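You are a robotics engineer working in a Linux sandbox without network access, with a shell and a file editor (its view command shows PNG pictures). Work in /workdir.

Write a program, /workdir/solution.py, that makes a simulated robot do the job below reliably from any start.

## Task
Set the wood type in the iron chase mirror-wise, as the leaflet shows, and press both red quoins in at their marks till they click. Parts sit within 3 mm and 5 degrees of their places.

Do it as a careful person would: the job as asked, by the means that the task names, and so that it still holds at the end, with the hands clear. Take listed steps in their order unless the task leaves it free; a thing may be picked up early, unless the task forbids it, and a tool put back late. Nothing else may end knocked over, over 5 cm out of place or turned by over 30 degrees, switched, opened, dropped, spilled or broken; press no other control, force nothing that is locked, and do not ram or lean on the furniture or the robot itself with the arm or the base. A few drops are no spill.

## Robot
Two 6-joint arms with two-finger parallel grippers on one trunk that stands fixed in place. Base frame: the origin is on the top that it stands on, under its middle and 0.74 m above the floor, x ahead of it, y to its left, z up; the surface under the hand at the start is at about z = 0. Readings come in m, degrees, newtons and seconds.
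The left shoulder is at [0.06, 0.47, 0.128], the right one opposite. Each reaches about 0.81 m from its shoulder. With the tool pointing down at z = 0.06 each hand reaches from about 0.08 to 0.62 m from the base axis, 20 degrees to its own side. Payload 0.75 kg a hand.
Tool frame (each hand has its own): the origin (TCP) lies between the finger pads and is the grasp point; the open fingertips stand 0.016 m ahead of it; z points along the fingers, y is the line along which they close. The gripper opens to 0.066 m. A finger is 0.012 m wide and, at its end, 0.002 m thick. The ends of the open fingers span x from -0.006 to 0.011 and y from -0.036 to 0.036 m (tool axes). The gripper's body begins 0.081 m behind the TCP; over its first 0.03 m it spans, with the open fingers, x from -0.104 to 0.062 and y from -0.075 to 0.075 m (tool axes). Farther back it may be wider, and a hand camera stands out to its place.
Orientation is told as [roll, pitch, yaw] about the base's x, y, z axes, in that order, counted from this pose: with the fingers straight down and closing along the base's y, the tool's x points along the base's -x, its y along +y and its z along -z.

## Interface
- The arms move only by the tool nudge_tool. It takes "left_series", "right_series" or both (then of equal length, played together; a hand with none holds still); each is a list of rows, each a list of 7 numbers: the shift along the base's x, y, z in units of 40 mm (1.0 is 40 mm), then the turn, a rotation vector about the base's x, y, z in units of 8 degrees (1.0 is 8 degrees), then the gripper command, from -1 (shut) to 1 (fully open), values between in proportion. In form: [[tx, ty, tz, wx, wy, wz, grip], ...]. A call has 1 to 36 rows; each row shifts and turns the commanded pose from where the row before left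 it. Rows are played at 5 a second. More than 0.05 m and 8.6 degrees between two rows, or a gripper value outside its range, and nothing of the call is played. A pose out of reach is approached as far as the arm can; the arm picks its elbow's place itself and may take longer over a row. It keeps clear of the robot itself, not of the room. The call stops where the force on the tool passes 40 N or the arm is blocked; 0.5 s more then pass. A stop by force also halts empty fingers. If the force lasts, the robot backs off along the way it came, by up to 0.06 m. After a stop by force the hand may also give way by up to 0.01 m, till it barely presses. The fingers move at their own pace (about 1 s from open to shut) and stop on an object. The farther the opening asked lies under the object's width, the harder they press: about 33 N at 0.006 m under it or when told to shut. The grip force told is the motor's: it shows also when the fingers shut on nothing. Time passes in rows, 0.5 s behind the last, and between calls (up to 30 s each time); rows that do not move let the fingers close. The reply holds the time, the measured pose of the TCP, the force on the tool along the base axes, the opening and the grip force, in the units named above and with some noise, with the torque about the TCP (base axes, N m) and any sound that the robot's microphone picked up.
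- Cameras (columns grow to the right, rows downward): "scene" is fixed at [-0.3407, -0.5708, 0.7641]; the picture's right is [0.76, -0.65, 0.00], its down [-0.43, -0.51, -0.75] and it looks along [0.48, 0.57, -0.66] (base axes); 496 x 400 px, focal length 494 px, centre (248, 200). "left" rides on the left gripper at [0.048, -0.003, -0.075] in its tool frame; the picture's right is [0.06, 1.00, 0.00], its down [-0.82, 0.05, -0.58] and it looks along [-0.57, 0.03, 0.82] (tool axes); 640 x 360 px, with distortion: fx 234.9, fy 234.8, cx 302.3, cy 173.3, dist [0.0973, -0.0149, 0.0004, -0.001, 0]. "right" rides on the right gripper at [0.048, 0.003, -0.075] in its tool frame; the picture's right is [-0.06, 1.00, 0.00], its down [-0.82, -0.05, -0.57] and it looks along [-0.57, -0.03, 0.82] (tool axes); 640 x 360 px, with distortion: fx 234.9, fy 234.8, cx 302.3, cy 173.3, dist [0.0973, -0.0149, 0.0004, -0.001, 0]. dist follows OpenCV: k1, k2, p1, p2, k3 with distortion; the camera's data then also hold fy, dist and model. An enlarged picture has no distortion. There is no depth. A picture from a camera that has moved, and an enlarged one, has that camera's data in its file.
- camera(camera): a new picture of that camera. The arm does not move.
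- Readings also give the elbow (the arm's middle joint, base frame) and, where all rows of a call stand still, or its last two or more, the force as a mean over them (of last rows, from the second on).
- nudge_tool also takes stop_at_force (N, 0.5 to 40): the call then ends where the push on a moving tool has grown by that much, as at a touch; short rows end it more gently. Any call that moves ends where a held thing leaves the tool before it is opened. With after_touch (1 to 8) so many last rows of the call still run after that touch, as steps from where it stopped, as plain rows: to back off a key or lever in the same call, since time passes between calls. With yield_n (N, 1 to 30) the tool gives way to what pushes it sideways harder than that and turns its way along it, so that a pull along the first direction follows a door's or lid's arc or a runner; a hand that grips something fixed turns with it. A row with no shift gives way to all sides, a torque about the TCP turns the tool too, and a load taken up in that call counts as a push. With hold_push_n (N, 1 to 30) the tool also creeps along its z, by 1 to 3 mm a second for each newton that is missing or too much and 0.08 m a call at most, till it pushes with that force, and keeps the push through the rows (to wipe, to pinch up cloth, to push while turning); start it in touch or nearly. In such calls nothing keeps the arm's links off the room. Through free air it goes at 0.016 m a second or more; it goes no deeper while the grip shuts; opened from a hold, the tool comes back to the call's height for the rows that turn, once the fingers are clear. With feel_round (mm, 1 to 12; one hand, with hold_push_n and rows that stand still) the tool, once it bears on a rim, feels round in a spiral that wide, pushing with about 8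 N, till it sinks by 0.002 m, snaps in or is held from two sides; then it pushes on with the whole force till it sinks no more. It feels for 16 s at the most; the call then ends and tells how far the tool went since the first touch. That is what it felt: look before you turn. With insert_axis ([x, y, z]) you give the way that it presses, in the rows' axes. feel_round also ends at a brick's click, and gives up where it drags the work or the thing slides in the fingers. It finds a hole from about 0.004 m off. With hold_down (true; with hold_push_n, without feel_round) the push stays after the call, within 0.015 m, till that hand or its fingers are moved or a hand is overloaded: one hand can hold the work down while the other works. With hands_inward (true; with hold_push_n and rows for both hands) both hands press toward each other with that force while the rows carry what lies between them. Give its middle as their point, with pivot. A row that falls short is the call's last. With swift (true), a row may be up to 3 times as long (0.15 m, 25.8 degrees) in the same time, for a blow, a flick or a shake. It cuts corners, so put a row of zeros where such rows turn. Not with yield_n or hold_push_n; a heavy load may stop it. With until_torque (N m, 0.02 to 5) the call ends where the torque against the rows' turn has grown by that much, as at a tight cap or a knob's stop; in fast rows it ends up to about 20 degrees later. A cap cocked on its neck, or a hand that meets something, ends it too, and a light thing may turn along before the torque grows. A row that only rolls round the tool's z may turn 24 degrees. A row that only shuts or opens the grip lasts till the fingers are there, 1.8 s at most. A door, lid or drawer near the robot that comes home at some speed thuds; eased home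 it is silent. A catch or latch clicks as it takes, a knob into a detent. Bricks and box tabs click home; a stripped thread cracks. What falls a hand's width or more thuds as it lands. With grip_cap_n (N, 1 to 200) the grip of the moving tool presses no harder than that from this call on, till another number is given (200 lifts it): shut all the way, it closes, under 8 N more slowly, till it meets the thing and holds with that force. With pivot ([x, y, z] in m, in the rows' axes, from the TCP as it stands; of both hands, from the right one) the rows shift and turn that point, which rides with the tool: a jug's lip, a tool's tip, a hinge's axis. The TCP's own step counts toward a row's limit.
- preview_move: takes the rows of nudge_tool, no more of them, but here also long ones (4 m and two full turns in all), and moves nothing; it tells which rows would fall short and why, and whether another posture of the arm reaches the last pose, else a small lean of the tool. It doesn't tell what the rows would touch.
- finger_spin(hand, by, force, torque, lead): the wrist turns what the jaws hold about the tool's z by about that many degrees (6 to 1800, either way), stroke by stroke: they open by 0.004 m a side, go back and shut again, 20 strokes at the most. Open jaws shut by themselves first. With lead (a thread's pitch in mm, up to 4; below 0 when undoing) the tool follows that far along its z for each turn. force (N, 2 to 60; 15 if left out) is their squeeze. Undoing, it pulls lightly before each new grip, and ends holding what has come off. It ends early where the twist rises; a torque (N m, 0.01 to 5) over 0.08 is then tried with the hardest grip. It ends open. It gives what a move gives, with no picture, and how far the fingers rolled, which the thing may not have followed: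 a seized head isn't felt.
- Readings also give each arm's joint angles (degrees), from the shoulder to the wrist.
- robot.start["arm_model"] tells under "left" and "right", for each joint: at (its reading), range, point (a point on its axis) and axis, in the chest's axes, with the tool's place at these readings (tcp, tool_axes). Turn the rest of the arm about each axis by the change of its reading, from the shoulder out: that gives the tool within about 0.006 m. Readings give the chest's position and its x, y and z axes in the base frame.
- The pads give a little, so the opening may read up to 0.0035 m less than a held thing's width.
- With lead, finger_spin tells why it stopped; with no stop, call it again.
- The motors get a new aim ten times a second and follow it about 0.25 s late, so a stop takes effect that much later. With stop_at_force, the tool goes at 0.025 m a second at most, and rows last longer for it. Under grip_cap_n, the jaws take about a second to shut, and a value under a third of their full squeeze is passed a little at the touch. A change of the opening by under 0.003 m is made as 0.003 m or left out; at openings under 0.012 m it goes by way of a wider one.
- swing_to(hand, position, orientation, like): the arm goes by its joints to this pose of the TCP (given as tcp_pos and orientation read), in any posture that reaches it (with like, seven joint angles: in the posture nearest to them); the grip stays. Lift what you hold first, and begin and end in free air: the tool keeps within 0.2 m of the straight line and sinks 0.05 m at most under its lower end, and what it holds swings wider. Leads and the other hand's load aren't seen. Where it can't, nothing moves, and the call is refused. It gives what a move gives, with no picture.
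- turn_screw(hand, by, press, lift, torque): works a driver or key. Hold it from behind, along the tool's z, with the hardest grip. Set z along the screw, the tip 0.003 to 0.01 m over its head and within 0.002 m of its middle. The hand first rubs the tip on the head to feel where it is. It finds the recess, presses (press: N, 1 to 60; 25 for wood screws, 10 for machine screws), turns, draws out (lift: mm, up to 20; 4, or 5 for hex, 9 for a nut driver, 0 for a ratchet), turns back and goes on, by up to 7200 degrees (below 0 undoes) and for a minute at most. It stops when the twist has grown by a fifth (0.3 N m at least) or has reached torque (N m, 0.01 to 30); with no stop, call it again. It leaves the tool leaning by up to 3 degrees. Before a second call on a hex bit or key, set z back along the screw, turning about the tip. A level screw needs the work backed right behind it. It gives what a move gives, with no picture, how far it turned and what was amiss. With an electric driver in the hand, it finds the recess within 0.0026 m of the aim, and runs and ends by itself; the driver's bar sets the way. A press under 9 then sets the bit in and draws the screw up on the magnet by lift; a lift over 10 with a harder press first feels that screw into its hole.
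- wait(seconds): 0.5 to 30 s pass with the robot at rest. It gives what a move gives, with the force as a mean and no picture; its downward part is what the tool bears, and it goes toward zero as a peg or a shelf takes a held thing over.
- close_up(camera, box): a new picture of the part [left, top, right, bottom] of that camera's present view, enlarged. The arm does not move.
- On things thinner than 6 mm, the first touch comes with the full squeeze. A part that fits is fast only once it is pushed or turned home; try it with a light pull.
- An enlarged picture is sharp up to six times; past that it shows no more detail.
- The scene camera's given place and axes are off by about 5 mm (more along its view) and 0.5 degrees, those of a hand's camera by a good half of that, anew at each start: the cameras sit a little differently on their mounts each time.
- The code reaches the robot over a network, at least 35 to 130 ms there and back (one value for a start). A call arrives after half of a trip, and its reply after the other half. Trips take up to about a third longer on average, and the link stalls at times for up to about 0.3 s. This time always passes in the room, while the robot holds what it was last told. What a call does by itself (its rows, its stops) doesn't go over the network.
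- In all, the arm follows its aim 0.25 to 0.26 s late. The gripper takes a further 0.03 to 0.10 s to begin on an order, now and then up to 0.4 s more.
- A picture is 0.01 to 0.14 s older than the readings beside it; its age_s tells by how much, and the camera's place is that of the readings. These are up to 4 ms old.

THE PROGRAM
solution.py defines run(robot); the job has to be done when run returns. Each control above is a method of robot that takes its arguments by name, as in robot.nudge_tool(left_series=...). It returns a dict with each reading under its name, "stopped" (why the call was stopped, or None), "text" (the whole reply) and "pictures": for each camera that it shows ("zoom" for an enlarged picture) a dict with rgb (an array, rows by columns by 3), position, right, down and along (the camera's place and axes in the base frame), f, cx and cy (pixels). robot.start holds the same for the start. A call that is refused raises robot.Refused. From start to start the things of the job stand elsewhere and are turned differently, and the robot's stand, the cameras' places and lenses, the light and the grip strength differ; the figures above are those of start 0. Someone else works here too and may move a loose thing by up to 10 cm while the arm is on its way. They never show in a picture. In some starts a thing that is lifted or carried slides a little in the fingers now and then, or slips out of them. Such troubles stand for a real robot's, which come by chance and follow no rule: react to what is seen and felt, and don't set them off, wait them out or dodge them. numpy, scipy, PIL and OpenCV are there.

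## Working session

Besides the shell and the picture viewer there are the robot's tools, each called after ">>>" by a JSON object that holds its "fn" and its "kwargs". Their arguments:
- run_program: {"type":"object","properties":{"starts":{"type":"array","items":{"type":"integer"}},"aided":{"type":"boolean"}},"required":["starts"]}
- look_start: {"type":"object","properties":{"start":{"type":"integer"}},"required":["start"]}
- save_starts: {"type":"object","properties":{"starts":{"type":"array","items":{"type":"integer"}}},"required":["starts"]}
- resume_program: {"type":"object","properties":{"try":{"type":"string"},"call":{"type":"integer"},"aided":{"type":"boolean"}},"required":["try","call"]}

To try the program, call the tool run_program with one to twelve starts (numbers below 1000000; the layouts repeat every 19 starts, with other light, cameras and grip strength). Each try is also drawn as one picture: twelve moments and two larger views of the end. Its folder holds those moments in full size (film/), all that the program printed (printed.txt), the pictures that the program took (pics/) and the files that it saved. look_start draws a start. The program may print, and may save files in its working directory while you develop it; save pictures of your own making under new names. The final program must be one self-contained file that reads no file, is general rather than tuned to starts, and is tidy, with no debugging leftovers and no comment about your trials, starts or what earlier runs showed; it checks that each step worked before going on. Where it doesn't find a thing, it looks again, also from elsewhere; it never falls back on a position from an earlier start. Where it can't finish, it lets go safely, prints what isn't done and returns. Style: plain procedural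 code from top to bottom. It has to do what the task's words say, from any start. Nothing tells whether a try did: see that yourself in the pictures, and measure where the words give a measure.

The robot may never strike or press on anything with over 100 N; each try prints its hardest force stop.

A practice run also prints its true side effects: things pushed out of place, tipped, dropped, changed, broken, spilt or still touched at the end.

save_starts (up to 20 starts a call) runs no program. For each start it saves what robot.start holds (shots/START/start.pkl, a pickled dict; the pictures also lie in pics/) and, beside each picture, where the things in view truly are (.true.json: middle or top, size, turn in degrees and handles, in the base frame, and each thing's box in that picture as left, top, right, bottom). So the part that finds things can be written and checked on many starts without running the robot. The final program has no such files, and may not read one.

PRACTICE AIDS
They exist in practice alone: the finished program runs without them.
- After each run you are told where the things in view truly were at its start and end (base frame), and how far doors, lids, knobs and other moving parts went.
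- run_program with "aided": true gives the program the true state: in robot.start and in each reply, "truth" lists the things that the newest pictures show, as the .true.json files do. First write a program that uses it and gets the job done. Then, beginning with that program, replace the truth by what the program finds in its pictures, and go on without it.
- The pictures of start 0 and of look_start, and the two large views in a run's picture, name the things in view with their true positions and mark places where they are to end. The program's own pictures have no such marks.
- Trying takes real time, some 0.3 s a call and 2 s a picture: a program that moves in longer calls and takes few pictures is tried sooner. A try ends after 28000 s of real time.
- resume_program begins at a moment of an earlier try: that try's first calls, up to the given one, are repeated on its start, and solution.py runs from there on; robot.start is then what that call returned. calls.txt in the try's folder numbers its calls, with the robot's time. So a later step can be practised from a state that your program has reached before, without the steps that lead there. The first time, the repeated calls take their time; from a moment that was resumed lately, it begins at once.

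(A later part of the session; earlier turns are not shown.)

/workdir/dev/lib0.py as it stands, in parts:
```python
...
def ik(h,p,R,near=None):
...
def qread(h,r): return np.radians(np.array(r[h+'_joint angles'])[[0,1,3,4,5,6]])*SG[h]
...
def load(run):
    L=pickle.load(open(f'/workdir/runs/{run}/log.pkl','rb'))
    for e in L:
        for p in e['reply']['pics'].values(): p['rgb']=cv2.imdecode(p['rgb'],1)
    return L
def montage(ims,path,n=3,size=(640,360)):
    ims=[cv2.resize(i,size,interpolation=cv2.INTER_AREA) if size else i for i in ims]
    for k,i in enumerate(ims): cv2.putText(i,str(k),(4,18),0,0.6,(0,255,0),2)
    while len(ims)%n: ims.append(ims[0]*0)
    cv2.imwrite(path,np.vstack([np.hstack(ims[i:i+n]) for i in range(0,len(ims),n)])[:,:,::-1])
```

>>> {"fn": "run_program", "kwargs": {"starts": [0], "aided": true}}

```text
start 0: the program ran to its end; ended at 335 s after 271 calls; force stops 0; side effects: none; picture: runs/005_start0/film.png
truly, at the start (base frame, m): letter p block middle [0.109, -0.023, 0.012], turned 157.0 degrees; letter o block middle [0.318, 0.181, 0.012], turned 28.0 degrees; letter t block middle [0.366, -0.162, 0.012], turned 69.0 degrees; letter s block middle [0.446, 0.377, 0.012], turned -167.0 degrees; wide spacer middle [0.424, 0.047, 0.008], turned -162.0 degrees; ampersand block middle [0.289, -0.214, 0.012], turned 163.0 degrees; thin reglet middle [0.266, 0.317, 0.008], turned 141.0 degrees; letter p block middle [0.014, 0.31, 0.012], turned 65.0 degrees; letter r block middle [0.504, -0.312, 0.012], turned 177.0 degrees; letter i block middle [0.159, 0.295, 0.012], turned -111.0 degrees; letter n block middle [0.158, -0.152, 0.012], turned -13.0 degrees; letter t block middle [0.097, 0.174, 0.012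], turned 144.0 degrees; letter s block middle [0.326, -0.283, 0.012], turned 133.0 degrees; narrow spacer middle [0.147, 0.074, 0.008], turned 179.0 degrees; thick reglet middle [0.056, -0.241, 0.008], turned -98.0 degrees; wedge quoin middle [0.386, 0.152, 0.008], turned -175.0 degrees
truly, at the end (base frame, m): letter p block middle [0.109, -0.023, 0.012], turned 157.0 degrees; letter o block middle [0.318, 0.181, 0.012], turned 28.0 degrees; letter t block middle [0.366, -0.162, 0.012], turned 69.0 degrees; letter s block middle [0.446, 0.377, 0.012], turned -167.0 degrees; wide spacer middle [0.424, 0.047, 0.008], turned -162.0 degrees; ampersand block middle [0.289, -0.214, 0.012], turned 163.0 degrees; thin reglet middle [0.266, 0.317, 0.008], turned 141.0 degrees; letter p block middle [0.014, 0.31, 0.012], turned 65.0 degrees; letter r block middle [0.504, -0.312, 0.012], turned 177.0 degrees; letter i block middle [0.159, 0.295, 0.012], turned -111.0 degrees; letter n block middle [0.158, -0.152, 0.012], turned -13.0 degrees; letter t block middle [0.097, 0.174, 0.012], turned 144.0 degrees; letter s block middle [0.326, -0.283, 0.012], turned 133.0 degrees; narrow spacer middle [0.147, 0.074, 0.008], turned 179.0 degrees; thick reglet middle [0.056, -0.241, 0.008], turned -98.0 degrees; wedge quoin middle [0.386, 0.152, 0.008], turned -175.0 degrees
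91.6 None
go right [0.2809 0.0275 0.12  ] [-0.1  1.7 63.1] -> [0.2803, 0.0235, 0.1177] [-0.3, 2.0, 63.3] None dq [-0.06 -0.97  2.26 -0.2  -1.01 -0.24] 295.3 None
go right [0.2909 0.0358 0.14  ] [ -1.7   0.  -54.1] -> [0.2919, 0.0323, 0.1372] [-2.7, -1.3, -53.7] [-5.57, -11.74, -2.48] dq [ 0.04  1.13 -1.66 -0.66  1.93 -0.59] 299.3 None
go right [0.2682 0.0075 0.14  ] [ 2.4  0.  44.6] -> [0.2708, 0.0035, 0.1211] [1.1, 1.7, 43.9] [7.36, 15.81, 2.14] dq [-0.17  1.41  1.21 -0.56 -0.55  0.46] 303.0 None
go right [ 0.2942 -0.0159  0.12  ] [ -0.3   2.8 -24.4] -> [0.2949, -0.0199, 0.1024] [-3.4, 2.2, -24.1] None dq [ 0.07  2.3  -0.51 -0.79  1.32 -0.25] 305.5 None
go right [ 0.3201 -0.0394  0.1   ] [ -3.8   0.  -93.4] -> [0.3222, -0.0436, 0.0889] [-4.7, -2.8, -93.2] [5.56, 9.42, 1.3] dq [-0.26  2.14 -1.43 -0.52  2.15 -0.25] 308.2 None
go right [ 0.284  -0.0402  0.05  ] [ -1.1   0.  -40.9] -> [0.285, -0.048, 0.0344] [-3.9, -1.2, -41.4] [6.69, 11.59, -1.45] dq [-0.37  2.   -0.1  -0.46  1.17  0.31] 310.7 None
go right [ 0.289  -0.0245  0.05  ] [  2.8  25.  -44.8] -> [0.2882, -0.0314, 0.0339] [-0.5, 23.3, -46.2] [6.32, 9.54, -2.1] dq [ 0.04  1.86 -0.47 -1.7   1.45  1.34] 312.6 None
go right [ 0.2885 -0.0046  0.14  ] [ -0.8   0.  -51.7] -> [0.2905, -0.0102, 0.1383] [-1.9, -1.1, -51.7] [-6.74, -12.36, -3.31] dq [-0.32  0.18 -0.03 -0.53  1.26 -0.31] 314.5 None
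go right [0.2844 0.002  0.14  ] [-4.6 -1.3 66.6] -> [0.2877, -0.0029, 0.1217] [-4.7, 0.7, 65.9] None dq [-0.52  1.25  1.34 -0.12 -0.44  0.25] 318.2 None
go right [0.2803 0.0086 0.14  ] [   1.1   10.  -174.7] -> [0.2832, 0.0028, 0.1213] [3.2, 7.7, -174.9] [6.36, 15.92, 2.31] dq [-0.95  1.71  0.43  1.09  0.65 -0.67] 322.2 None
go right [0.2938 0.0083 0.1   ] [ -0.5   0.  175.2] -> [0.2929, 0.0011, 0.0996] [0.6, -1.3, 175.3] [-6.24, -12.27, -2.11] dq [-0.59 -0.45  0.92  0.83  0.95 -0.76] 323.7 None
go right [ 0.2919 -0.0458  0.15  ] [-0.  -0.2 87.6] -> [0.2934, -0.0486, 0.135] [0.8, 0.7, 87.8] None dq [-0.4   0.85  1.48  0.32 -1.12 -0.68] 326.8 None
go right [ 0.29 -0.1   0.2 ] [0. 0. 0.] -> [0.2919, -0.1016, 0.1874] [-2.3, 0.2, 0.2] [5.33, 8.74, 0.76] dq [ 0.17  1.49  0.26 -1.    0.34 -0.03] 329.9 None
go right [ 0.36 -0.1   0.18] [  0. -20.   0.] -> [0.3592, -0.1028, 0.1693] [-1.8, -19.5, 0.8] [5.49, 9.41, 2.68] dq [ 0.05  0.83  0.75 -0.4   0.19 -0.07] 331.5 None
go right [ 0.35 -0.4   0.2 ] [0. 0. 0.] -> [0.3534, -0.403, 0.1971] [-0.6, 0.0, -0.1] [7.97, 2.52, 1.69] dq [-0.37  0.68 -0.09 -0.6  -0.38 -0.27] 334.7 None
```

```bash
cd /workdir; python3 - <<'E'
import sys; sys.path.insert(0,'dev')
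from lib0 import *
L=load('005_start0')
C=[e for e in L if e['kind']=='cam']
montage([e['reply']['pics'][e['c']]['rgb'] for e in C[:24]],'view/a.png',4,(480,270))
for e in L:
    if e['kind']=='move' and e['h']=='left':
        h='left';q=ik(h,*e['cmd'][h]);print(np.degrees(q).round(0),np.degrees(qread(h,e['reply'])-q).round(2))
E
```

```text
[-58.  15.  75.   0.  90. -58.] [-0.07 -0.51  0.36  0.3   0.04 -0.07]
[-64.  30.  64.   5.  87. -12.] [ 0.22 -0.78  0.98 -0.44 -0.1  -0.22]
[-55.  41.  38.  -9. 106. -61.] [-0.33 -0.15  0.09  0.6   0.06 -0.11]
[ -59.   25.   90.  -10.   59. -110.] [-0.4   2.09 -0.69  1.21  1.23 -0.88]
[-67.  44.  55.   0.  81. -68.] [-0.09 -0.6   1.24  0.4  -0.45 -0.39]
[-60.  31.  61.   1.  88. -64.] [-0.55  2.35 -0.31  0.7   0.22 -0.42]
[-66.  36.  49.   6.  95.  20.] [ 0.3  -0.3   0.34 -0.8   0.06 -0.26]
[-71.  46.  28.  11. 105. 106.] [  0.25   6.2  -12.24  -0.55   7.44   0.9 ]
[-59.  31.  61.  -0.  87. 120.] [-0.18  3.76 -2.83 -0.23  3.09 -0.32]
[-59.  31.  62.  -2.  85.  54.] [ 0.35  2.71 -1.23 -0.94  1.31  0.76]
[-59.  30.  63.  -4.  83. -12.] [ 0.17  2.04 -0.07 -0.14 -0.11  0.55]
[-60.  30.  64.  -5.  81. -78.] [-0.29  2.25 -0.64  1.05  0.82 -0.16]
[ -60.   30.   65.   -7.   79. -145.] [-0.35  2.53 -2.33  1.34  2.7  -0.37]
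[ -64.   28.   80.    1.   70. -121.] [-0.33  2.59 -1.47  0.92  1.74 -0.6 ]
[ -69.   34.   70.    4.   75. -168.] [-0.01  0.98 -2.06  0.5   2.77  0.15]
[ -67.   31.   54.    0.   94. -103.] [-0.64  3.06 -1.62  1.23  1.35 -0.4 ]
[-62.  37.  68.   3.  76. -31.] [-0.22 -0.86  0.28  0.   -0.04  0.02]
[-62.  32.  53.  -3.  96.  15.] [ 0.2   1.85  0.02 -0.7   0.17  0.03]
[-60.  37.  69.  -2.  75.  22.] [ 0.12 -0.55 -0.2  -0.73  0.4   0.29]
[-60.  47.  26.  -3. 109.  30.] [ 0.17  1.26 -2.45 -0.76  1.56 -0.07]
[-64.  34.  52.   1.  94. -65.] [-0.11  2.63 -1.15  0.73  0.79  0.23]
[ -69.   28.   67.    4.   84. -160.] [-0.07  3.48 -2.78  0.62  2.86  0.5 ]
[ -48.   22.   80.  -25.   69. -116.] [-0.59  2.61 -1.87  1.88  1.75 -1.75]
[ -67.   33.   71.    2.   72. -126.] [-0.06  0.29 -0.88  1.15  1.77 -0.32]
[ -62.   28.   74.   -2.   78. -166.] [-0.26  3.32 -2.38  0.69  2.58 -0.08]
[-63.  30.  74.  -2.  76. -93.] [-0.24  1.88 -1.1   1.11  1.22 -1.08]
[-63.  31.  74.  -2.  74. -21.] [-0.02  0.28  0.2   0.23 -0.29 -0.3 ]
[-64.  33.  73.  -2.  72.  52.] [ 0.38 -0.18 -0.18 -0.86  0.83  0.58]
[-64.  35.  73.  -1.  71. 125.] [ 0.37  0.79 -1.93 -0.74  3.09  0.34]
[-64.  35.  60.  -1.  85.   7.] [-0.1   0.34  0.79 -0.41 -0.57  0.7 ]
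[ -63.   41.   37.   -0.  103. -110.] [-0.63  1.4  -2.67  1.01  2.15  0.25]
[ -62.   32.   61.    1.   87. -166.] [-0.71  3.85 -3.28  0.69  3.35 -0.21]
[-63.  39.  57.   2.  85. -92.] [-0.44 -0.04 -0.25  0.94  0.9  -0.65]
[-64.  47.  50.   4.  84. -17.] [-0.04 -1.04  1.79 -0.11 -0.95 -0.13]
[-66.  37.  68.   1.  75. -31.] [-0.13  1.7   0.46  0.3  -0.46  0.28]
[-67.  38.  65.   5.  74.  36.] [ 0.36  0.74  0.5  -1.21  0.56  0.42]
[-69.  39.  62.   9.  73. 103.] [ 0.31  0.76 -1.56 -1.32  2.8   0.95]
[-64.  37.  62.   5.  78.  46.] [ 0.08  2.55 -0.82 -0.87  0.69  1.07]
[-60.  35.  62.   0.  83. -11.] [-0.2   1.83  0.3  -0.01 -0.45  0.54]
[-58.  45.  51. -10.  87. -51.] [-0.45 -0.84  1.3   0.81 -0.44  0.01]
[-63.  34.  58.   3.  91. -32.] [-0.07  1.79  0.31 -0.08 -0.6  -0.01]
[ -63.   31.   61.    1.   83. -100.] [-0.43  2.64 -1.19  1.08  1.34 -0.11]
[ -63.   29.   65.    0.   75. -167.] [-0.2   3.48 -2.8   0.64  3.22 -0.  ]
[-64.  40.  54.  -2.  85. -88.] [-0.19 -0.34  0.31  0.84  0.2  -0.62]
[-64.  54.  37.  -4.  98.  -9.] [ 0.21 -0.87  1.59 -0.26 -0.88 -0.05]
[-49.  40.  43. -25.  97. -99.] [-0.58  3.06 -2.16  1.51  1.55 -0.68]
[ -68.   20.   73.    1.   76. -161.] [-0.1   3.26 -2.82  0.88  2.91  0.08]
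[-68.  23.  71.   2.  76. -90.] [-0.49  0.38 -0.63  1.49  0.94 -0.73]
[-68.  26.  68.   4.  77. -19.] [-0.08 -0.61  0.71  0.1  -0.41 -0.05]
[-67.  29.  65.   5.  77.  51.] [ 0.35 -0.01 -0.34 -1.28  0.67  0.84]
[-67.  32.  61.   6.  78. 122.] [ 0.48  1.55 -3.16 -1.06  3.54  0.81]
[-65.  32.  68.   3.  74.  30.] [ 0.25  1.04 -0.39 -0.76  0.53  1.34]
[-62.  34.  74.  -1.  71. -62.] [-0.39 -0.62  0.06  0.96  0.09 -0.17]
[ -68.   21.   71.    3.   84. -122.] [-0.12  2.89 -1.1   0.99  1.55  0.18]
[-48.  31.  73. -25.  83. -75.] [-0.28 -0.61  0.48  1.24 -0.09 -0.56]
[-58.  15.  75.   0.  90. -58.] [ 0.13  1.69 -0.34  0.5  -0.16 -0.17]
[-14. -11. 108.   0.  83. -14.] [-0.03  1.18 -0.89 -0.    0.52  0.27]
```

View /workdir/view/a.png

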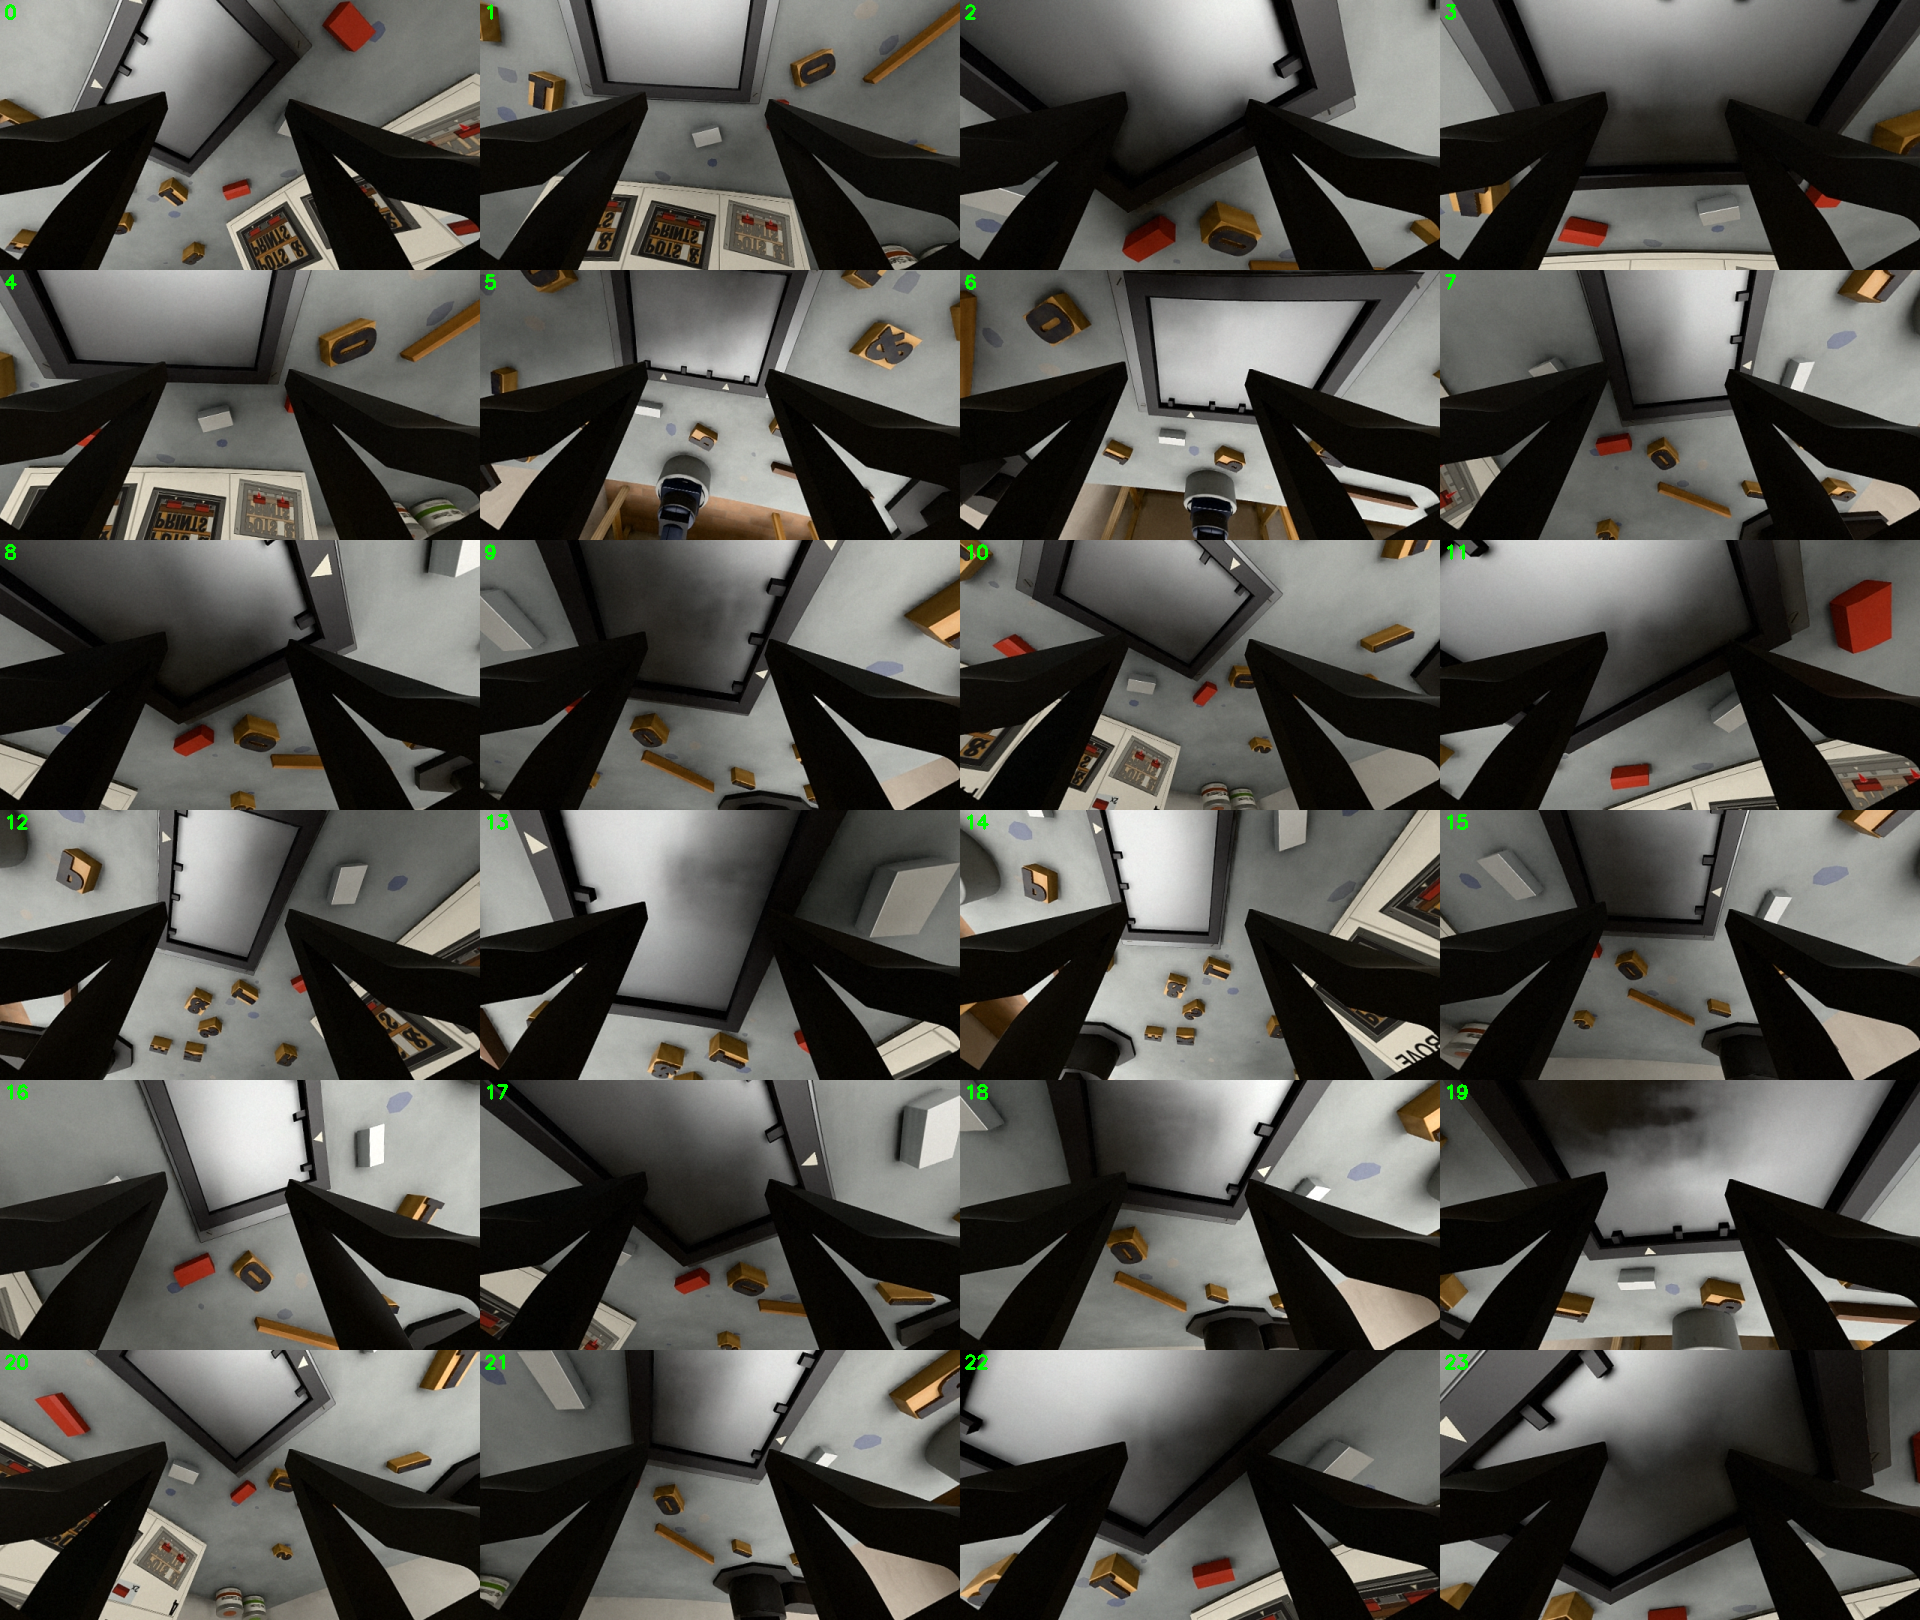

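```bash
cd /workdir; cat > dev/grid.py <<'E'
import cv2,numpy as np,sys
def grid(im,k=3,gamma=0.55,step=20,box=None):
    x0,y0=0,0
    if box: x0,y0=box[:2]; im=im[box[1]:box[3],box[0]:box[2]]
    im=((im/255.)**gamma*255).astype(np.uint8)
    im=cv2.resize(im,None,fx=k,fy=k,interpolation=cv2.INTER_CUBIC)
    for x in range(-(-x0//step)*step,x0+im.shape[1]//k,step):
        X=int((x-x0+.5)*k);cv2.putText(im,str(x),(X-8,10),0,0.35,(0,255,255),1)
        for y in range(-(-y0//step)*step,y0+im.shape[0]//k,step):
            cv2.circle(im,(X,int((y-y0+.5)*k)),1,(0,255,0),-1)
    for y in range(-(-y0//step)*step,y0+im.shape[0]//k,step): cv2.putText(im,str(y),(0,int((y-y0+.5)*k)+4),0,0.35,(0,255,255),1)
    return im
if __name__=='__main__':
    cv2.imwrite('/workdir/view/a.png',grid(cv2.imread(sys.argv[1])))
E
python3 dev/grid.py runs/003_start0/pics/009_zoom.png
```

```text
(no output)
```

View /workdir/view/a.png

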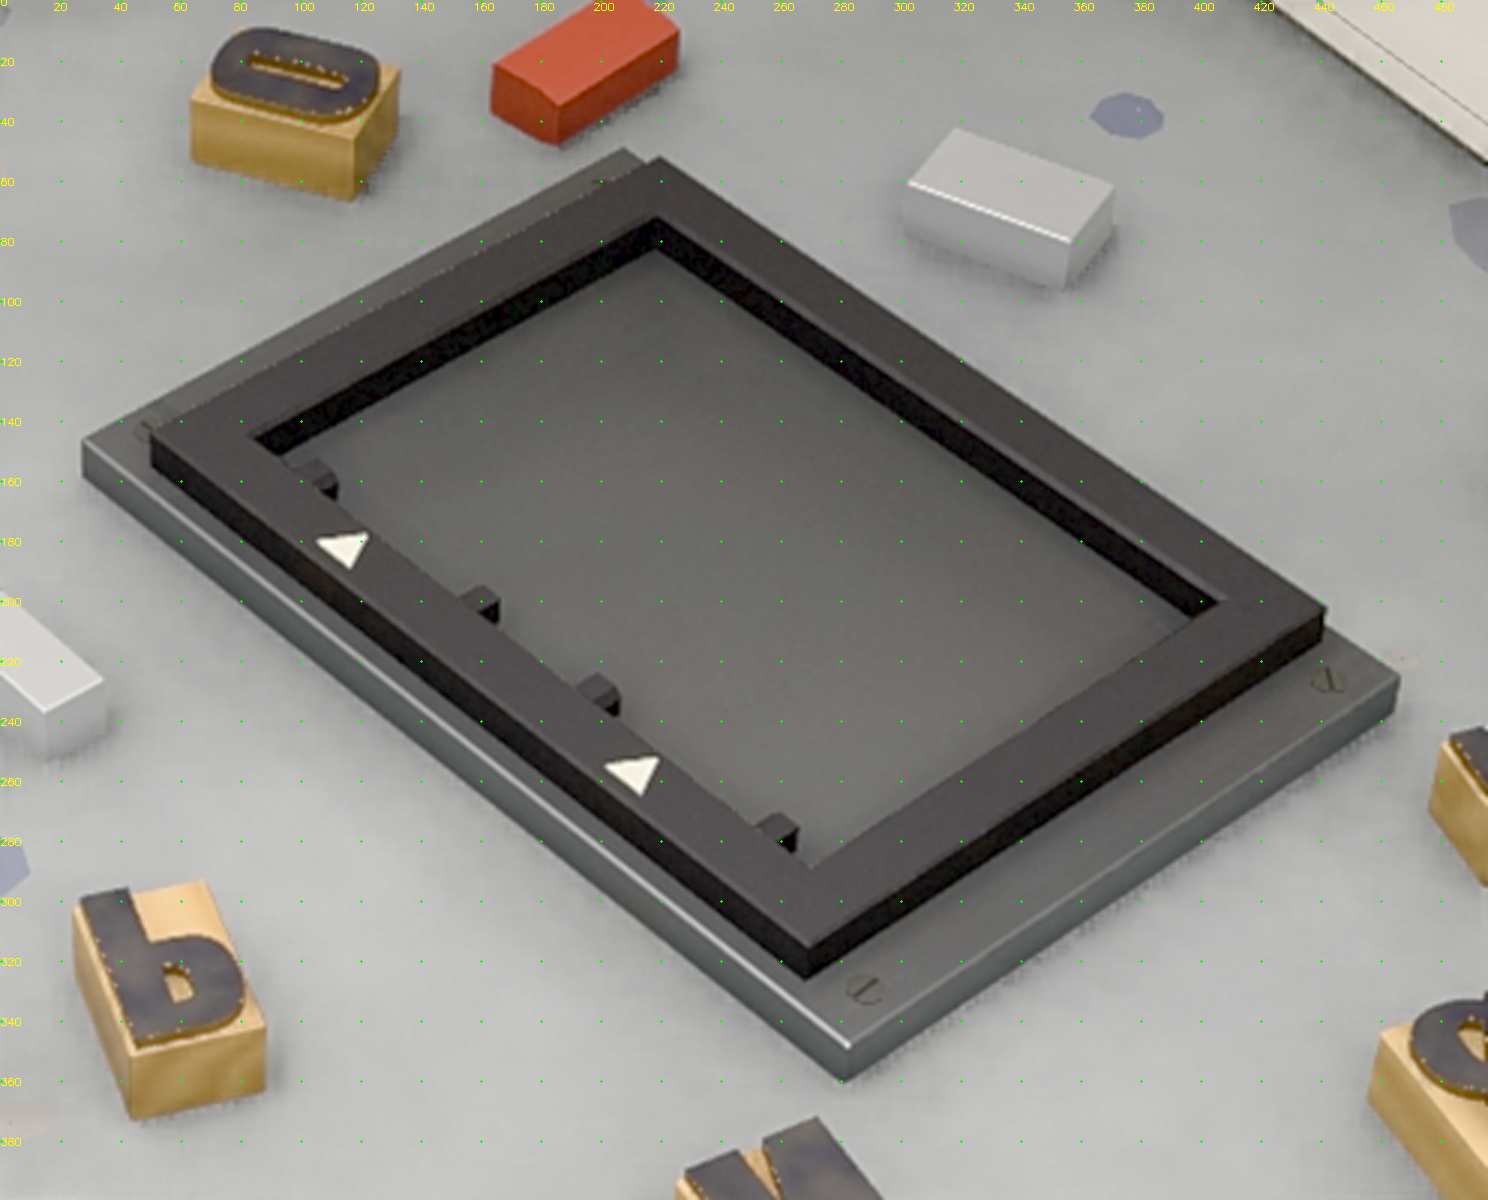

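```bash
cd /workdir; python3 - <<'E'
import json,numpy as np
np.set_printoptions(precision=4,suppress=True)
c=json.load(open('runs/003_start0/pics/009_zoom.json'))
def bp(u,v,z):
    d=np.array(c['along'])+np.array(c['right'])*(u/3-c['cx'])/c['f']+np.array(c['down'])*(v/3-c['cy'])/c['f']
    p=np.array(c['position']);return p+d*(z-p[2])/d[2]
def hgt(top,bot,z0):
    b=bp(*bot,z0)
    zs=np.linspace(z0,z0+0.03,301);return zs[np.argmin([np.linalg.norm(bp(*top,z)[:2]-b[:2]) for z in zs])]-z0
print('plate h',hgt((848,1045),(846,1082),0),'frame h',hgt((808,945),(806,980),0.01),hgt((657,217),(657,252),0.01), 'P',hgt((133,1050),(133,1120),0))
I=np.array([bp(*p,0.02) for p in [(253,438),(657,217),(1225,602),(812,868)]]);print(I,np.linalg.norm(I-np.roll(I,1,0),axis=1))
O=np.array([bp(*p,0.02) for p in [(151,436),(660,156),(1326,607),(808,945)]]);print(O,np.linalg.norm(O-np.roll(O,1,0),axis=1))
B=np.array([bp(*p,0.01) for p in [(82,440),(624,148),(1400,676),(848,1045)]]);print(B,np.linalg.norm(B-np.roll(B,1,0),axis=1))
cen=I.mean(0);ex=(I[1]-I[0]+I[2]-I[3]);ex/=np.linalg.norm(ex);ey=np.array([-ex[1],ex[0],0]);print(cen,np.degrees(np.arctan2(ex[1],ex[0])))
loc=lambda p:np.array([(p-cen)@ex,(p-cen)@ey])*1000
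for n,P in(('I',I),('O',O),('B',B)):print(n,[loc(p) for p in P])
print('marks',[loc(bp(*p,0.02)) for p in [(316,543),(369,533),(349,568),(604,769),(659,757),(640,795)]])
print('lugs',[loc(bp(*p,0.018)) for p in [(316,459),(337,475),(481,585),(500,598),(600,674),(620,690),(778,813),(797,828)]])
E
```

```text
plate h 0.010599999999999998 frame h 0.0099 0.010199999999999999 P 0.019999999999999997
[[ 0.2326  0.0995  0.02  ]
 [ 0.355   0.0992  0.02  ]
 [ 0.3545 -0.0751  0.02  ]
 [ 0.2311 -0.075   0.02  ]] [0.1745 0.1225 0.1744 0.1234]
[[ 0.2159  0.1146  0.02  ]
 [ 0.3717  0.1156  0.02  ]
 [ 0.3696 -0.0901  0.02  ]
 [ 0.2152 -0.0898  0.02  ]] [0.2044 0.1558 0.2057 0.1544]
[[ 0.2108  0.1327  0.01  ]
 [ 0.377   0.1327  0.01  ]
 [ 0.3744 -0.1082  0.01  ]
 [ 0.2092 -0.1078  0.01  ]] [0.2405 0.1661 0.2409 0.1651]
[0.2933 0.0122 0.02  ] -0.10792901822056208
I [array([-60.9154,  87.2633]), array([61.5601, 87.1866]), array([ 61.3818, -87.1866]), array([-62.0264, -87.2633])]
O [array([-77.5784, 102.2911]), array([ 78.2139, 103.616 ]), array([  76.5082, -102.0955]), array([ -77.898, -102.059])]
B [array([-82.7107, 120.3886]), array([ 83.4151, 120.6806]), array([  81.3047, -120.2153]), array([ -83.8387, -120.1252])]
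marks [array([-73.2466,  51.8711]), array([-62.41  ,  46.9564]), array([-73.1677,  41.1917]), array([-74.1751, -39.3111]), array([-63.1209, -44.0196]), array([-73.8309, -49.638 ])]
lugs [array([-53.4649,  74.6876]), array([-53.4973,  67.6379]), array([-53.7751,  20.5286]), array([-53.4853,  14.8343]), array([-53.5925, -16.333 ]), array([-53.7822, -22.6262]), array([-54.5397, -70.1931]), array([-54.671 , -75.7961])]
```

```bash
cd /workdir; cat > dev/vis.py <<'E'
import numpy as np, cv2
from scipy.spatial.transform import Rotation
def pose(p=(0,0,0),R=None):
    T=np.eye(4);T[:3,3]=p
    if R is not None: T[:3,:3]=R
    return T
def inv(T): return pose(-T[:3,:3].T@T[:3,3],T[:3,:3].T)
def apply(T,P): return np.asarray(P)@T[:3,:3].T+T[:3,3]
def twist(x): return pose(x[:3],Rotation.from_rotvec(x[3:]).as_matrix())
def untwist(T): return np.r_[T[:3,3],Rotation.from_matrix(T[:3,:3]).as_rotvec()]
def adjoint(T):
    R,p=T[:3,:3],T[:3,3]
    A=np.zeros((6,6));A[:3,:3]=A[3:,3:]=R;A[:3,3:]=np.cross(p,R.T).T
    return A
def campose(pic):
    U,_,V=np.linalg.svd(np.array([pic['right'],pic['down'],pic['along']]).T)
    return pose(np.array(pic['position'])*1000,U@V)
def project(pic,P):
    z=np.maximum(P[...,2],1.0);x=P[...,0]/z;y=P[...,1]/z
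    if 'dist' in pic:
        k1,k2,p1,p2,_=pic['dist'];r=np.minimum(x*x+y*y,4.0);g=1+k1*r+k2*r*r
        x,y=x*g+2*p1*x*y+p2*(r+2*x*x),y*g+p1*(r+2*y*y)+2*p2*x*y
    return np.stack([x*pic['f']+pic['cx']-.5,y*pic.get('fy',pic['f'])+pic['cy']-.5],-1)
def rays(pic,uv):
    uv=np.asarray(uv,float).reshape(-1,2)
    xy=(uv+.5-[pic['cx'],pic['cy']])/[pic['f'],pic.get('fy',pic['f'])]
    P=np.c_[xy,np.ones(len(xy))]
    if 'dist' in pic:
        for _ in range(12): P[:,:2]+=0.75*(uv-project(pic,P*100))/pic['f']
    return P
def prism(poly,z0,z1,T=None):
    poly=np.array(poly,float);n=len(poly)
    d=np.roll(poly,-1,0)-poly
    N=np.c_[d[:,1],-d[:,0],np.zeros(n)];N/=np.linalg.norm(N,axis=1)[:,None]
    lo=np.c_[poly,np.full(n,z0)];hi=np.c_[poly,np.full(n,z1)];up=np.tile([0,0,1.],(n,1))
    planes=np.r_[np.c_[N,(N*lo).sum(1)],[[0,0,1,z1],[0,0,-1,-z0]]]
    edges=np.r_[np.stack([hi,np.roll(hi,-1,0),N,up],1),np.stack([lo,np.roll(lo,-1,0),N,-up],1),np.stack([lo,hi,N,np.roll(N,1,0)],1)]
    if T is not None:
        planes=move_planes(T,planes);edges=edges@T[:3,:3].T;edges[:,:2]+=T[:3,3]
    return planes,edges
def rect(x0,x1,y0,y1): return [(x0,y0),(x1,y0),(x1,y1),(x0,y1)]
def move_planes(T,pl):
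    N=pl[:,:3]@T[:3,:3].T
    return np.c_[N,pl[:,3]+N@T[:3,3]]
def sample(edges,step,counts=None):
    out=[];idx=[]
    for k,(a,b,n1,n2) in enumerate(edges):
        L=np.linalg.norm(b-a);n=max(1,int(round(L/step))) if counts is None else counts[k]
        t=(np.arange(n)[:,None]+.5)/n
        out.append(np.stack([a+t*(b-a)]+[np.tile(v,(n,1)) for v in((b-a)/L,n1,n2)],1));idx+= [k]*n
    return np.concatenate(out),np.array(idx)
def hidden(P,eye,solids,grow):
    out=np.zeros(len(P),bool)
    for pl in solids:
        a=P@pl[:,:3].T-pl[:,3]-grow;b=pl[:,:3]@eye-pl[:,3]-grow
        with np.errstate(divide='ignore',invalid='ignore'): t=a/(a-b)
        enter=np.where((a>0)&(b<=0),t,0).max(1);leave=np.where((a<=0)&(b>0),t,1).min(1)
        out|=(enter<leave)&~((a>0)&(b>0)).any(1)
    return out
def visible(pic,T,S,solids,mask=None):
    eye=inv(T)[:3,3];P=S[:,0];v=eye-P;v/=np.linalg.norm(v,axis=1)[:,None]
    ok=np.maximum((v*S[:,2]).sum(1),(v*S[:,3]).sum(1))>0.05
    Q=apply(T,P);uv=project(pic,Q);h,w=pic['rgb'].shape[:2]
    ok&=(Q[:,2]>20)&(uv[:,0]>3)&(uv[:,0]<w-4)&(uv[:,1]>3)&(uv[:,1]<h-4)&(np.hypot(Q[:,0],Q[:,1])<1.6*Q[:,2])
    if mask is not None: ok[ok]=~mask[uv[ok,1].astype(int),uv[ok,0].astype(int)]
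    ok[ok]=~hidden(P[ok],eye,solids,-0.1)
    return ok
def normals(pic,T,S):
    uv=project(pic,apply(T,S[:,0]));t=project(pic,apply(T,S[:,0]+0.1*S[:,1]))-uv
    t/=np.linalg.norm(t,axis=1)[:,None]+1e-9
    return uv,np.c_[t[:,1],-t[:,0]]
def peaks(pic,uv,n,reach,keep=4):
    if 'img' not in pic: pic['img']=cv2.GaussianBlur(pic['rgb'].astype(np.float32),(0,0),0.7)
    s=np.arange(-reach-1.5,reach+1.6,0.5);t=np.c_[-n[:,1],n[:,0]]
    prof=0
    for o in(-2,-1,0,1,2):
        X=(uv[:,None]+s[None,:,None]*n[:,None]+o*t[:,None]).astype(np.float32)
        prof=prof+cv2.remap(pic['img'],X[...,0],X[...,1],cv2.INTER_LINEAR,borderMode=cv2.BORDER_REPLICATE)/5
    g=np.linalg.norm(prof[:,2:]-prof[:,:-2],axis=2)/3**.5
    level=prof[:,1:-1].mean(2)
    m=g[:,1:-1];top=(m>g[:,:-2])&(m>=g[:,2:])
    off=s[2:-2]+0.25*(g[:,2:]-g[:,:-2])/np.maximum(2*m-g[:,2:]-g[:,:-2],1e-6)
    power=np.where(top,m/(1.0+0.02*level[:,1:-1]),0)
    best=np.argsort(-power,1)[:,:keep];row=np.arange(len(uv))[:,None]
    power=power[row,best]
    return off[row,best],np.clip((power-1)/3,0,1)
def fit(pic,T0,S,solids,spread,mask=None,reaches=(8,4,2),z=None,dbg=None):
    z=np.zeros(spread.shape[1]) if z is None else z.copy()
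    H=np.eye(len(z));good=0;seen=0
    for reach in reaches:
        T=T0@twist(spread@z)
        vis=visible(pic,T,S,solids,mask);V=S[vis]
        if len(V)<6: return dict(T=T,z=z,H=H,good=0,seen=0,share=0)
        uv,n=normals(pic,T,V);off,power=peaks(pic,uv,n,reach)
        at=(uv*n).sum(1)[:,None]+off
        J=np.stack([((project(pic,apply(T@twist(c*0.01),V[:,0]))-uv)*n).sum(1)*100 for c in spread.T],1)
        for sigma in np.geomspace(reach*0.6,max(0.5,reach*0.15),6):
            r=at-(project(pic,apply(T0@twist(spread@z),V[:,0]))*n).sum(1)[:,None]
            like=power*np.exp(-.5*(r/sigma)**2)
            w=like/(like.sum(1,keepdims=True)+0.2)
            W=w.sum(1)/(4*sigma**2);b=(w*r).sum(1)/(4*sigma**2)
            H=J.T@(J*W[:,None])+np.eye(len(z))
            z=z+np.linalg.solve(H,J.T@b-z)
        good=like.max(1).sum();seen=len(V)
    return dict(T=T0@twist(spread@z),z=z,H=H,good=good,seen=seen,share=good/seen,vis=vis,n=n,at=(w*at).sum(1)/(w.sum(1)+1e-9),w=w.sum(1),hit=like.max(1))
def edge_maps(pic,blur):
    g=np.log(cv2.GaussianBlur(pic['rgb'].astype(np.float32),(0,0),1.0)+25)
    gx=cv2.Sobel(g,-1,1,0)/8;gy=cv2.Sobel(g,-1,0,1)/8
    k=(gx*gx+gy*gy).argmax(2)[...,None];gx=np.take_along_axis(gx,k,2)[...,0];gy=np.take_along_axis(gy,k,2)[...,0]
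    m=np.clip((np.hypot(gx,gy)-0.02)/0.06,0,1);a=np.arctan2(gy,gx)
    out=[]
    for i in range(8):
        e=(m*np.cos(a-i*np.pi/8)**16).astype(np.float32)
        e=cv2.dilate(e,cv2.getStructuringElement(cv2.MORPH_ELLIPSE,(2*int(blur/2)+1,)*2))
        out.append(cv2.GaussianBlur(e,(0,0),blur*0.6))
    return np.array(out)
def search(pic,T0,S,solids,spread,mask=None,blur=6,count=4000,tries=6,reaches=(12,8,4,2)):
    maps=edge_maps(pic,blur);h,w=maps.shape[1:]
    if mask is not None: maps[:,mask]=0.15
    V=S[visible(pic,T0,S,solids)];V=V[::max(1,len(V)//200)]
    if len(V)<6: return dict(good=0,seen=0,share=0,T=T0)
    _,n=normals(pic,T0,V);k=np.round(np.arctan2(n[:,1],n[:,0])/np.pi*8).astype(int)%8
    Z=np.random.default_rng(0).normal(size=(count,spread.shape[1]))*1.1
    X=Z@spread.T
    P=np.einsum('kij,nj->kni',Rotation.from_rotvec(X[:,3:]).as_matrix(),V[:,0])+X[:,None,:3]
    uv=project(pic,apply(T0,P));u=np.round(uv[...,0]).astype(int);v=np.round(uv[...,1]).astype(int)
    inside=(u>=0)&(u<w)&(v>=0)&(v<h)
    score=np.where(inside,maps[k,v.clip(0,h-1),u.clip(0,w-1)],0.15).mean(1)
    fits=[fit(pic,T0,S,solids,spread,mask,reaches,Z[i]) for i in np.argsort(-score)[:tries]]
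    return max(fits,key=lambda f:f['good']-0.3*f['seen']-f['z']@f['z'])
def draw(pic,T,S,solids,mask=None,f=None,k=2,im=None,gamma=0.6):
    if im is None: im=cv2.resize(((pic['rgb']/255.)**gamma*255).astype(np.uint8),None,fx=k,fy=k,interpolation=cv2.INTER_CUBIC)
    vis=f['vis'] if f and 'vis' in f else visible(pic,T,S,solids,mask)
    uv=project(pic,apply(T,S[vis,0]))
    for i,p in enumerate(uv):
        c=(0,255,255) if not f or 'hit' not in f else (0,255,0) if f['hit'][i]>0.4 else (255,0,0)
        cv2.circle(im,tuple(np.round(((p+.5)*k-.5)*8).astype(int).tolist()),8,c,-1,cv2.LINE_AA,3)
    return im
E
cat > dev/chasefit.py <<'E'
import sys; sys.path.insert(0,'/workdir/dev')
from lib0 import load,montage,pickle
from vis import *
np.set_printoptions(precision=3,suppress=True,linewidth=170)
G=dict(a=61.5,b=87.25,h=10,oa=77.5,ob=102.5,pa=83,pb=120.3,lx=-53.7,lh=8,l1=15.3,l2=21.5,l3=68.5,l4=74.7,my=45.5,mw=5.3,mx0=-73.6,mx1=-62.8,ph=10)
def chase(g):
    a,b,h=g['a'],g['b'],g['h'];up=np.array([0,0,1.])
    solids=[prism(r,-1,h)[0] for r in(rect(a,g['oa'],-g['ob'],g['ob']),rect(-g['oa'],-a,-g['ob'],g['ob']),rect(-g['oa'],g['oa'],b,g['ob']),rect(-g['oa'],g['oa'],-g['ob'],-b))]
    E=[]
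    e=prism(rect(-a,a,-b,b),0,h)[1];e[:,2]*=-1;e[4:8,3]=e[4:8,2];E.append(e[:8])
    e=prism(rect(-g['oa'],g['oa'],-g['ob'],g['ob']),0,h)[1];e[4:8,3]=e[4:8,2];E.append(e[:8])
    s,e=prism(rect(-g['pa'],g['pa'],-g['pb'],g['pb']),-g['ph'],0);E.append(e[:8]);solids.append(s)
    for y0,y1 in((g['l1'],g['l2']),(g['l3'],g['l4']),(-g['l2'],-g['l1']),(-g['l4'],-g['l3'])):
        s,e=prism(rect(-a,g['lx'],y0,y1),0,g['lh']);solids.append(s);E.append(e[[0,1,2,4,5,6,9,10]])
    for y in(g['my'],-g['my']):
        E.append(prism([(g['mx0'],y+g['mw']),(g['mx0'],y-g['mw']),(g['mx1'],y)],h-1,h+.1)[1][:3])
    return solids,np.concatenate(E)
if __name__=='__main__':
    L=load('005_start0')
    C=[e for e in L if e['kind']=='cam' and e['c']!='scene']
    masks={}
    for h in('left','right'):
        m=np.percentile([e['reply']['pics'][h]['rgb'].max(2) for e in C if e['c']==h],85,axis=0)
        masks[h]=cv2.dilate((m<55).astype(np.uint8),np.ones((7,7)))>0
    pickle.dump(masks,open('dev/masks.pkl','wb'))
    solids,E=chase(G);S,idx=sample(E,3)
    W=pose([293,12,10]);out=[];ims=[]
    for e in C:
        pic=e['reply']['pics'][e['c']];T0=inv(campose(pic))@W
        spread=adjoint(inv(T0))@np.diag([6,6,6,.05,.05,.05])
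        f=search(pic,T0,S,solids,spread,masks[e['c']],blur=8,count=6000,tries=10)
        true=W@inv(f['T']);d=untwist(true@inv(campose(pic)))
        print(len(out),e['c'],f['seen'],round(f['share'],2),true[:3,3]-campose(pic)[:3,3],np.degrees(d[3:]))
        out.append(f);ims.append(draw(pic,f['T'],S,solids,f=f,k=1))
    pickle.dump(out,open('dev/fits5.pkl','wb'))
    montage(ims[:12],'view/a.png',3)
E
time python3 dev/chasefit.py
```

```text
0 left 642 0.73 [13.434 18.226 -4.63 ] [ 2.668  0.76  -2.712]
1 left 488 0.66 [ 9.952 20.089 -5.818] [ 1.6    0.594 -3.415]
2 left 265 0.49 [11.231 18.555 -7.917] [ 2.166  0.978 -3.286]
3 left 280 0.64 [15.567 19.619 -5.498] [ 2.734  1.506 -2.799]
4 left 398 0.73 [13.962 17.91  -4.859] [ 2.657  1.594 -2.821]
5 left 600 0.6 [18.664 15.656 -9.966] [ 3.516  2.302 -2.682]
6 left 650 0.63 [15.143 13.169 -7.264] [ 2.901  1.951 -3.062]
7 left 505 0.7 [11.033 16.268 -9.288] [ 2.679  0.819 -3.324]
8 left 340 0.59 [12.353 19.475 -8.614] [ 2.808  1.033 -2.916]
9 left 455 0.45 [19.397 13.798 -3.766] [ 2.669  1.896 -2.34 ]
10 left 558 0.74 [13.293 17.927 -7.031] [ 2.998  1.181 -2.868]
11 left 265 0.71 [16.727 21.501 -3.174] [ 2.103  2.058 -3.103]
12 left 701 0.59 [14.321 16.484 -4.753] [ 2.221  1.042 -3.116]
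13 left 458 0.68 [16.378 16.081 -3.986] [ 2.463  1.411 -2.84 ]
14 left 549 0.57 [18.703 20.29  -5.89 ] [ 1.756  2.013 -3.244]
15 left 441 0.71 [ 12.426  16.674 -10.309] [ 3.566  0.951 -2.844]
16 left 419 0.55 [ 9.065 11.37  -6.404] [ 2.116  0.411 -4.189]
17 left 400 0.64 [13.004 18.759 -9.301] [ 3.159  0.717 -2.863]
18 left 366 0.67 [11.911 17.103 -8.556] [ 2.65   1.38  -3.119]
19 left 344 0.49 [15.569 15.082 -7.601] [ 2.753  1.505 -3.113]
20 left 575 0.7 [10.661 18.781 -8.685] [ 2.795  0.745 -3.07 ]
21 left 448 0.64 [12.369 17.1   -9.219] [ 2.856  1.518 -2.941]
22 left 237 0.83 [16.944 17.698 -5.996] [ 2.603  1.2   -2.712]
23 left 414 0.44 [17.775 14.116 -1.478] [ 3.555  2.75  -1.563]
24 left 421 0.51 [13.878 14.594 -7.175] [ 3.552  0.329 -2.798]
25 left 482 0.72 [14.89  18.651 -4.297] [ 2.289  1.206 -2.902]
26 left 292 0.64 [14.494 19.836 -4.327] [ 1.716  1.568 -3.311]
27 left 475 0.69 [13.232 18.141 -4.342] [ 2.645  0.989 -2.776]
28 left 503 0.67 [ 12.576  14.691 -10.449] [ 3.424  0.985 -2.978]
29 left 352 0.66 [16.123 19.532 -3.651] [ 1.909  1.465 -3.036]
30 left 547 0.52 [11.27  14.893 -6.105] [ 1.604  0.664 -3.853]
31 left 535 0.68 [ 13.414  15.013 -10.079] [ 3.492  0.809 -2.79 ]
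32 left 603 0.56 [17.129 15.273 -9.082] [ 3.2    1.472 -2.605]
33 left 259 0.4 [10.332 14.436  1.695] [ 2.425  1.951 -2.275]
34 left 450 0.8 [  9.338  20.502 -10.019] [ 2.761  0.028 -3.136]
35 left 447 0.55 [ 7.65  16.516 -3.727] [ 0.986  0.198 -3.625]
36 right 595 0.55 [12.051 13.852  3.901] [ 0.42   1.215 -0.942]
37 right 546 0.67 [26.284  8.835 -0.359] [ 0.938  4.099 -1.17 ]
38 right 319 0.63 [ 8.605 11.121  4.211] [ 1.124  0.392 -1.054]
39 right 415 0.39 [10.863  8.654  3.917] [ 1.525  1.966 -0.987]
40 right 484 0.84 [ 5.91  12.745  3.479] [ 1.104 -0.13  -0.501]
41 right 443 0.53 [ 9.028 10.803  5.471] [ 0.78   0.007 -1.253]
42 right 480 0.71 [ 5.013 11.885  3.307] [ 1.326 -0.157 -1.086]
43 right 279 0.49 [ 8.611 12.347  4.664] [ 0.631  0.304 -0.44 ]
44 right 784 0.6 [6.088 9.67  1.796] [ 1.723  0.509 -0.895]
45 right 668 0.56 [ 6.878 11.668  5.19 ] [ 1.037 -0.163 -0.704]
46 right 621 0.62 [7.836 7.118 3.054] [ 1.805  1.21  -0.636]
47 right 639 0.69 [6.669 8.782 1.694] [ 1.937  0.635 -0.908]
48 right 619 0.78 [ 3.178 12.138  2.45 ] [ 1.266 -0.175 -0.796]
49 right 413 0.53 [ 9.78  10.393  4.476] [ 1.187  0.52  -0.976]
50 right 624 0.54 [9.647 7.934 2.759] [ 1.482  0.862 -1.197]
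51 right 470 0.59 [10.24  12.007  5.708] [ 0.457  0.504 -1.281]
52 right 293 0.61 [ 7.446 14.038  4.896] [ 0.973  0.514 -0.999]
53 right 511 0.68 [ 6.518 12.53   4.95 ] [ 1.087  0.214 -0.788]
54 right 532 0.54 [10.721 12.946  3.74 ] [ 0.635  0.892 -0.971]
55 right 437 0.62 [ 7.502 12.673  4.985] [ 1.237  0.445 -0.714]
56 right 461 0.63 [17.287 13.234  0.234] [ 0.132  2.26  -1.128]
57 right 358 0.61 [10.341 10.387  4.478] [ 1.332  0.73  -1.088]
58 right 795 0.61 [15.177 11.205  3.871] [ 0.523  1.78  -0.935]
59 right 633 0.62 [9.875 7.562 3.256] [ 1.605  1.658 -0.595]
60 right 501 0.6 [12.074 12.26   3.48 ] [ 0.719  1.255 -1.031]
61 right 415 0.51 [ 9.907 10.626  3.517] [ 1.055  1.198 -0.856]
62 right 523 0.61 [6.633 8.739 1.912] [ 1.969  0.538 -0.706]
63 right 383 0.51 [10.908  5.915  3.481] [ 2.09   1.35  -1.311]
64 right 631 0.69 [ 5.89  11.721  4.626] [ 1.022 -0.255 -0.515]
65 right 540 0.7 [ 3.89  12.17   3.213] [ 1.284 -0.205 -1.048]
66 right 365 0.51 [ 8.195 12.042  4.234] [ 0.875  0.094 -0.664]
67 right 311 0.45 [ 8.49  13.566  4.352] [ 0.898  0.441 -1.173]
68 right 353 0.49 [ 9.788 12.028  5.013] [ 0.683  0.106 -1.288]
69 right 570 0.72 [ 6.774 12.095  4.244] [ 0.985  0.026 -0.787]
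70 right 428 0.52 [11.308 11.358  2.844] [ 0.931  1.573 -0.592]
71 right 419 0.5 [9.607 8.768 3.22 ] [ 1.417  0.966 -0.892]
72 right 37 0.84 [2.739 3.853 2.175] [ 3.462 -0.523 -0.067]
real	0m37.350s
user	0m35.094s
sys	0m2.353s
```

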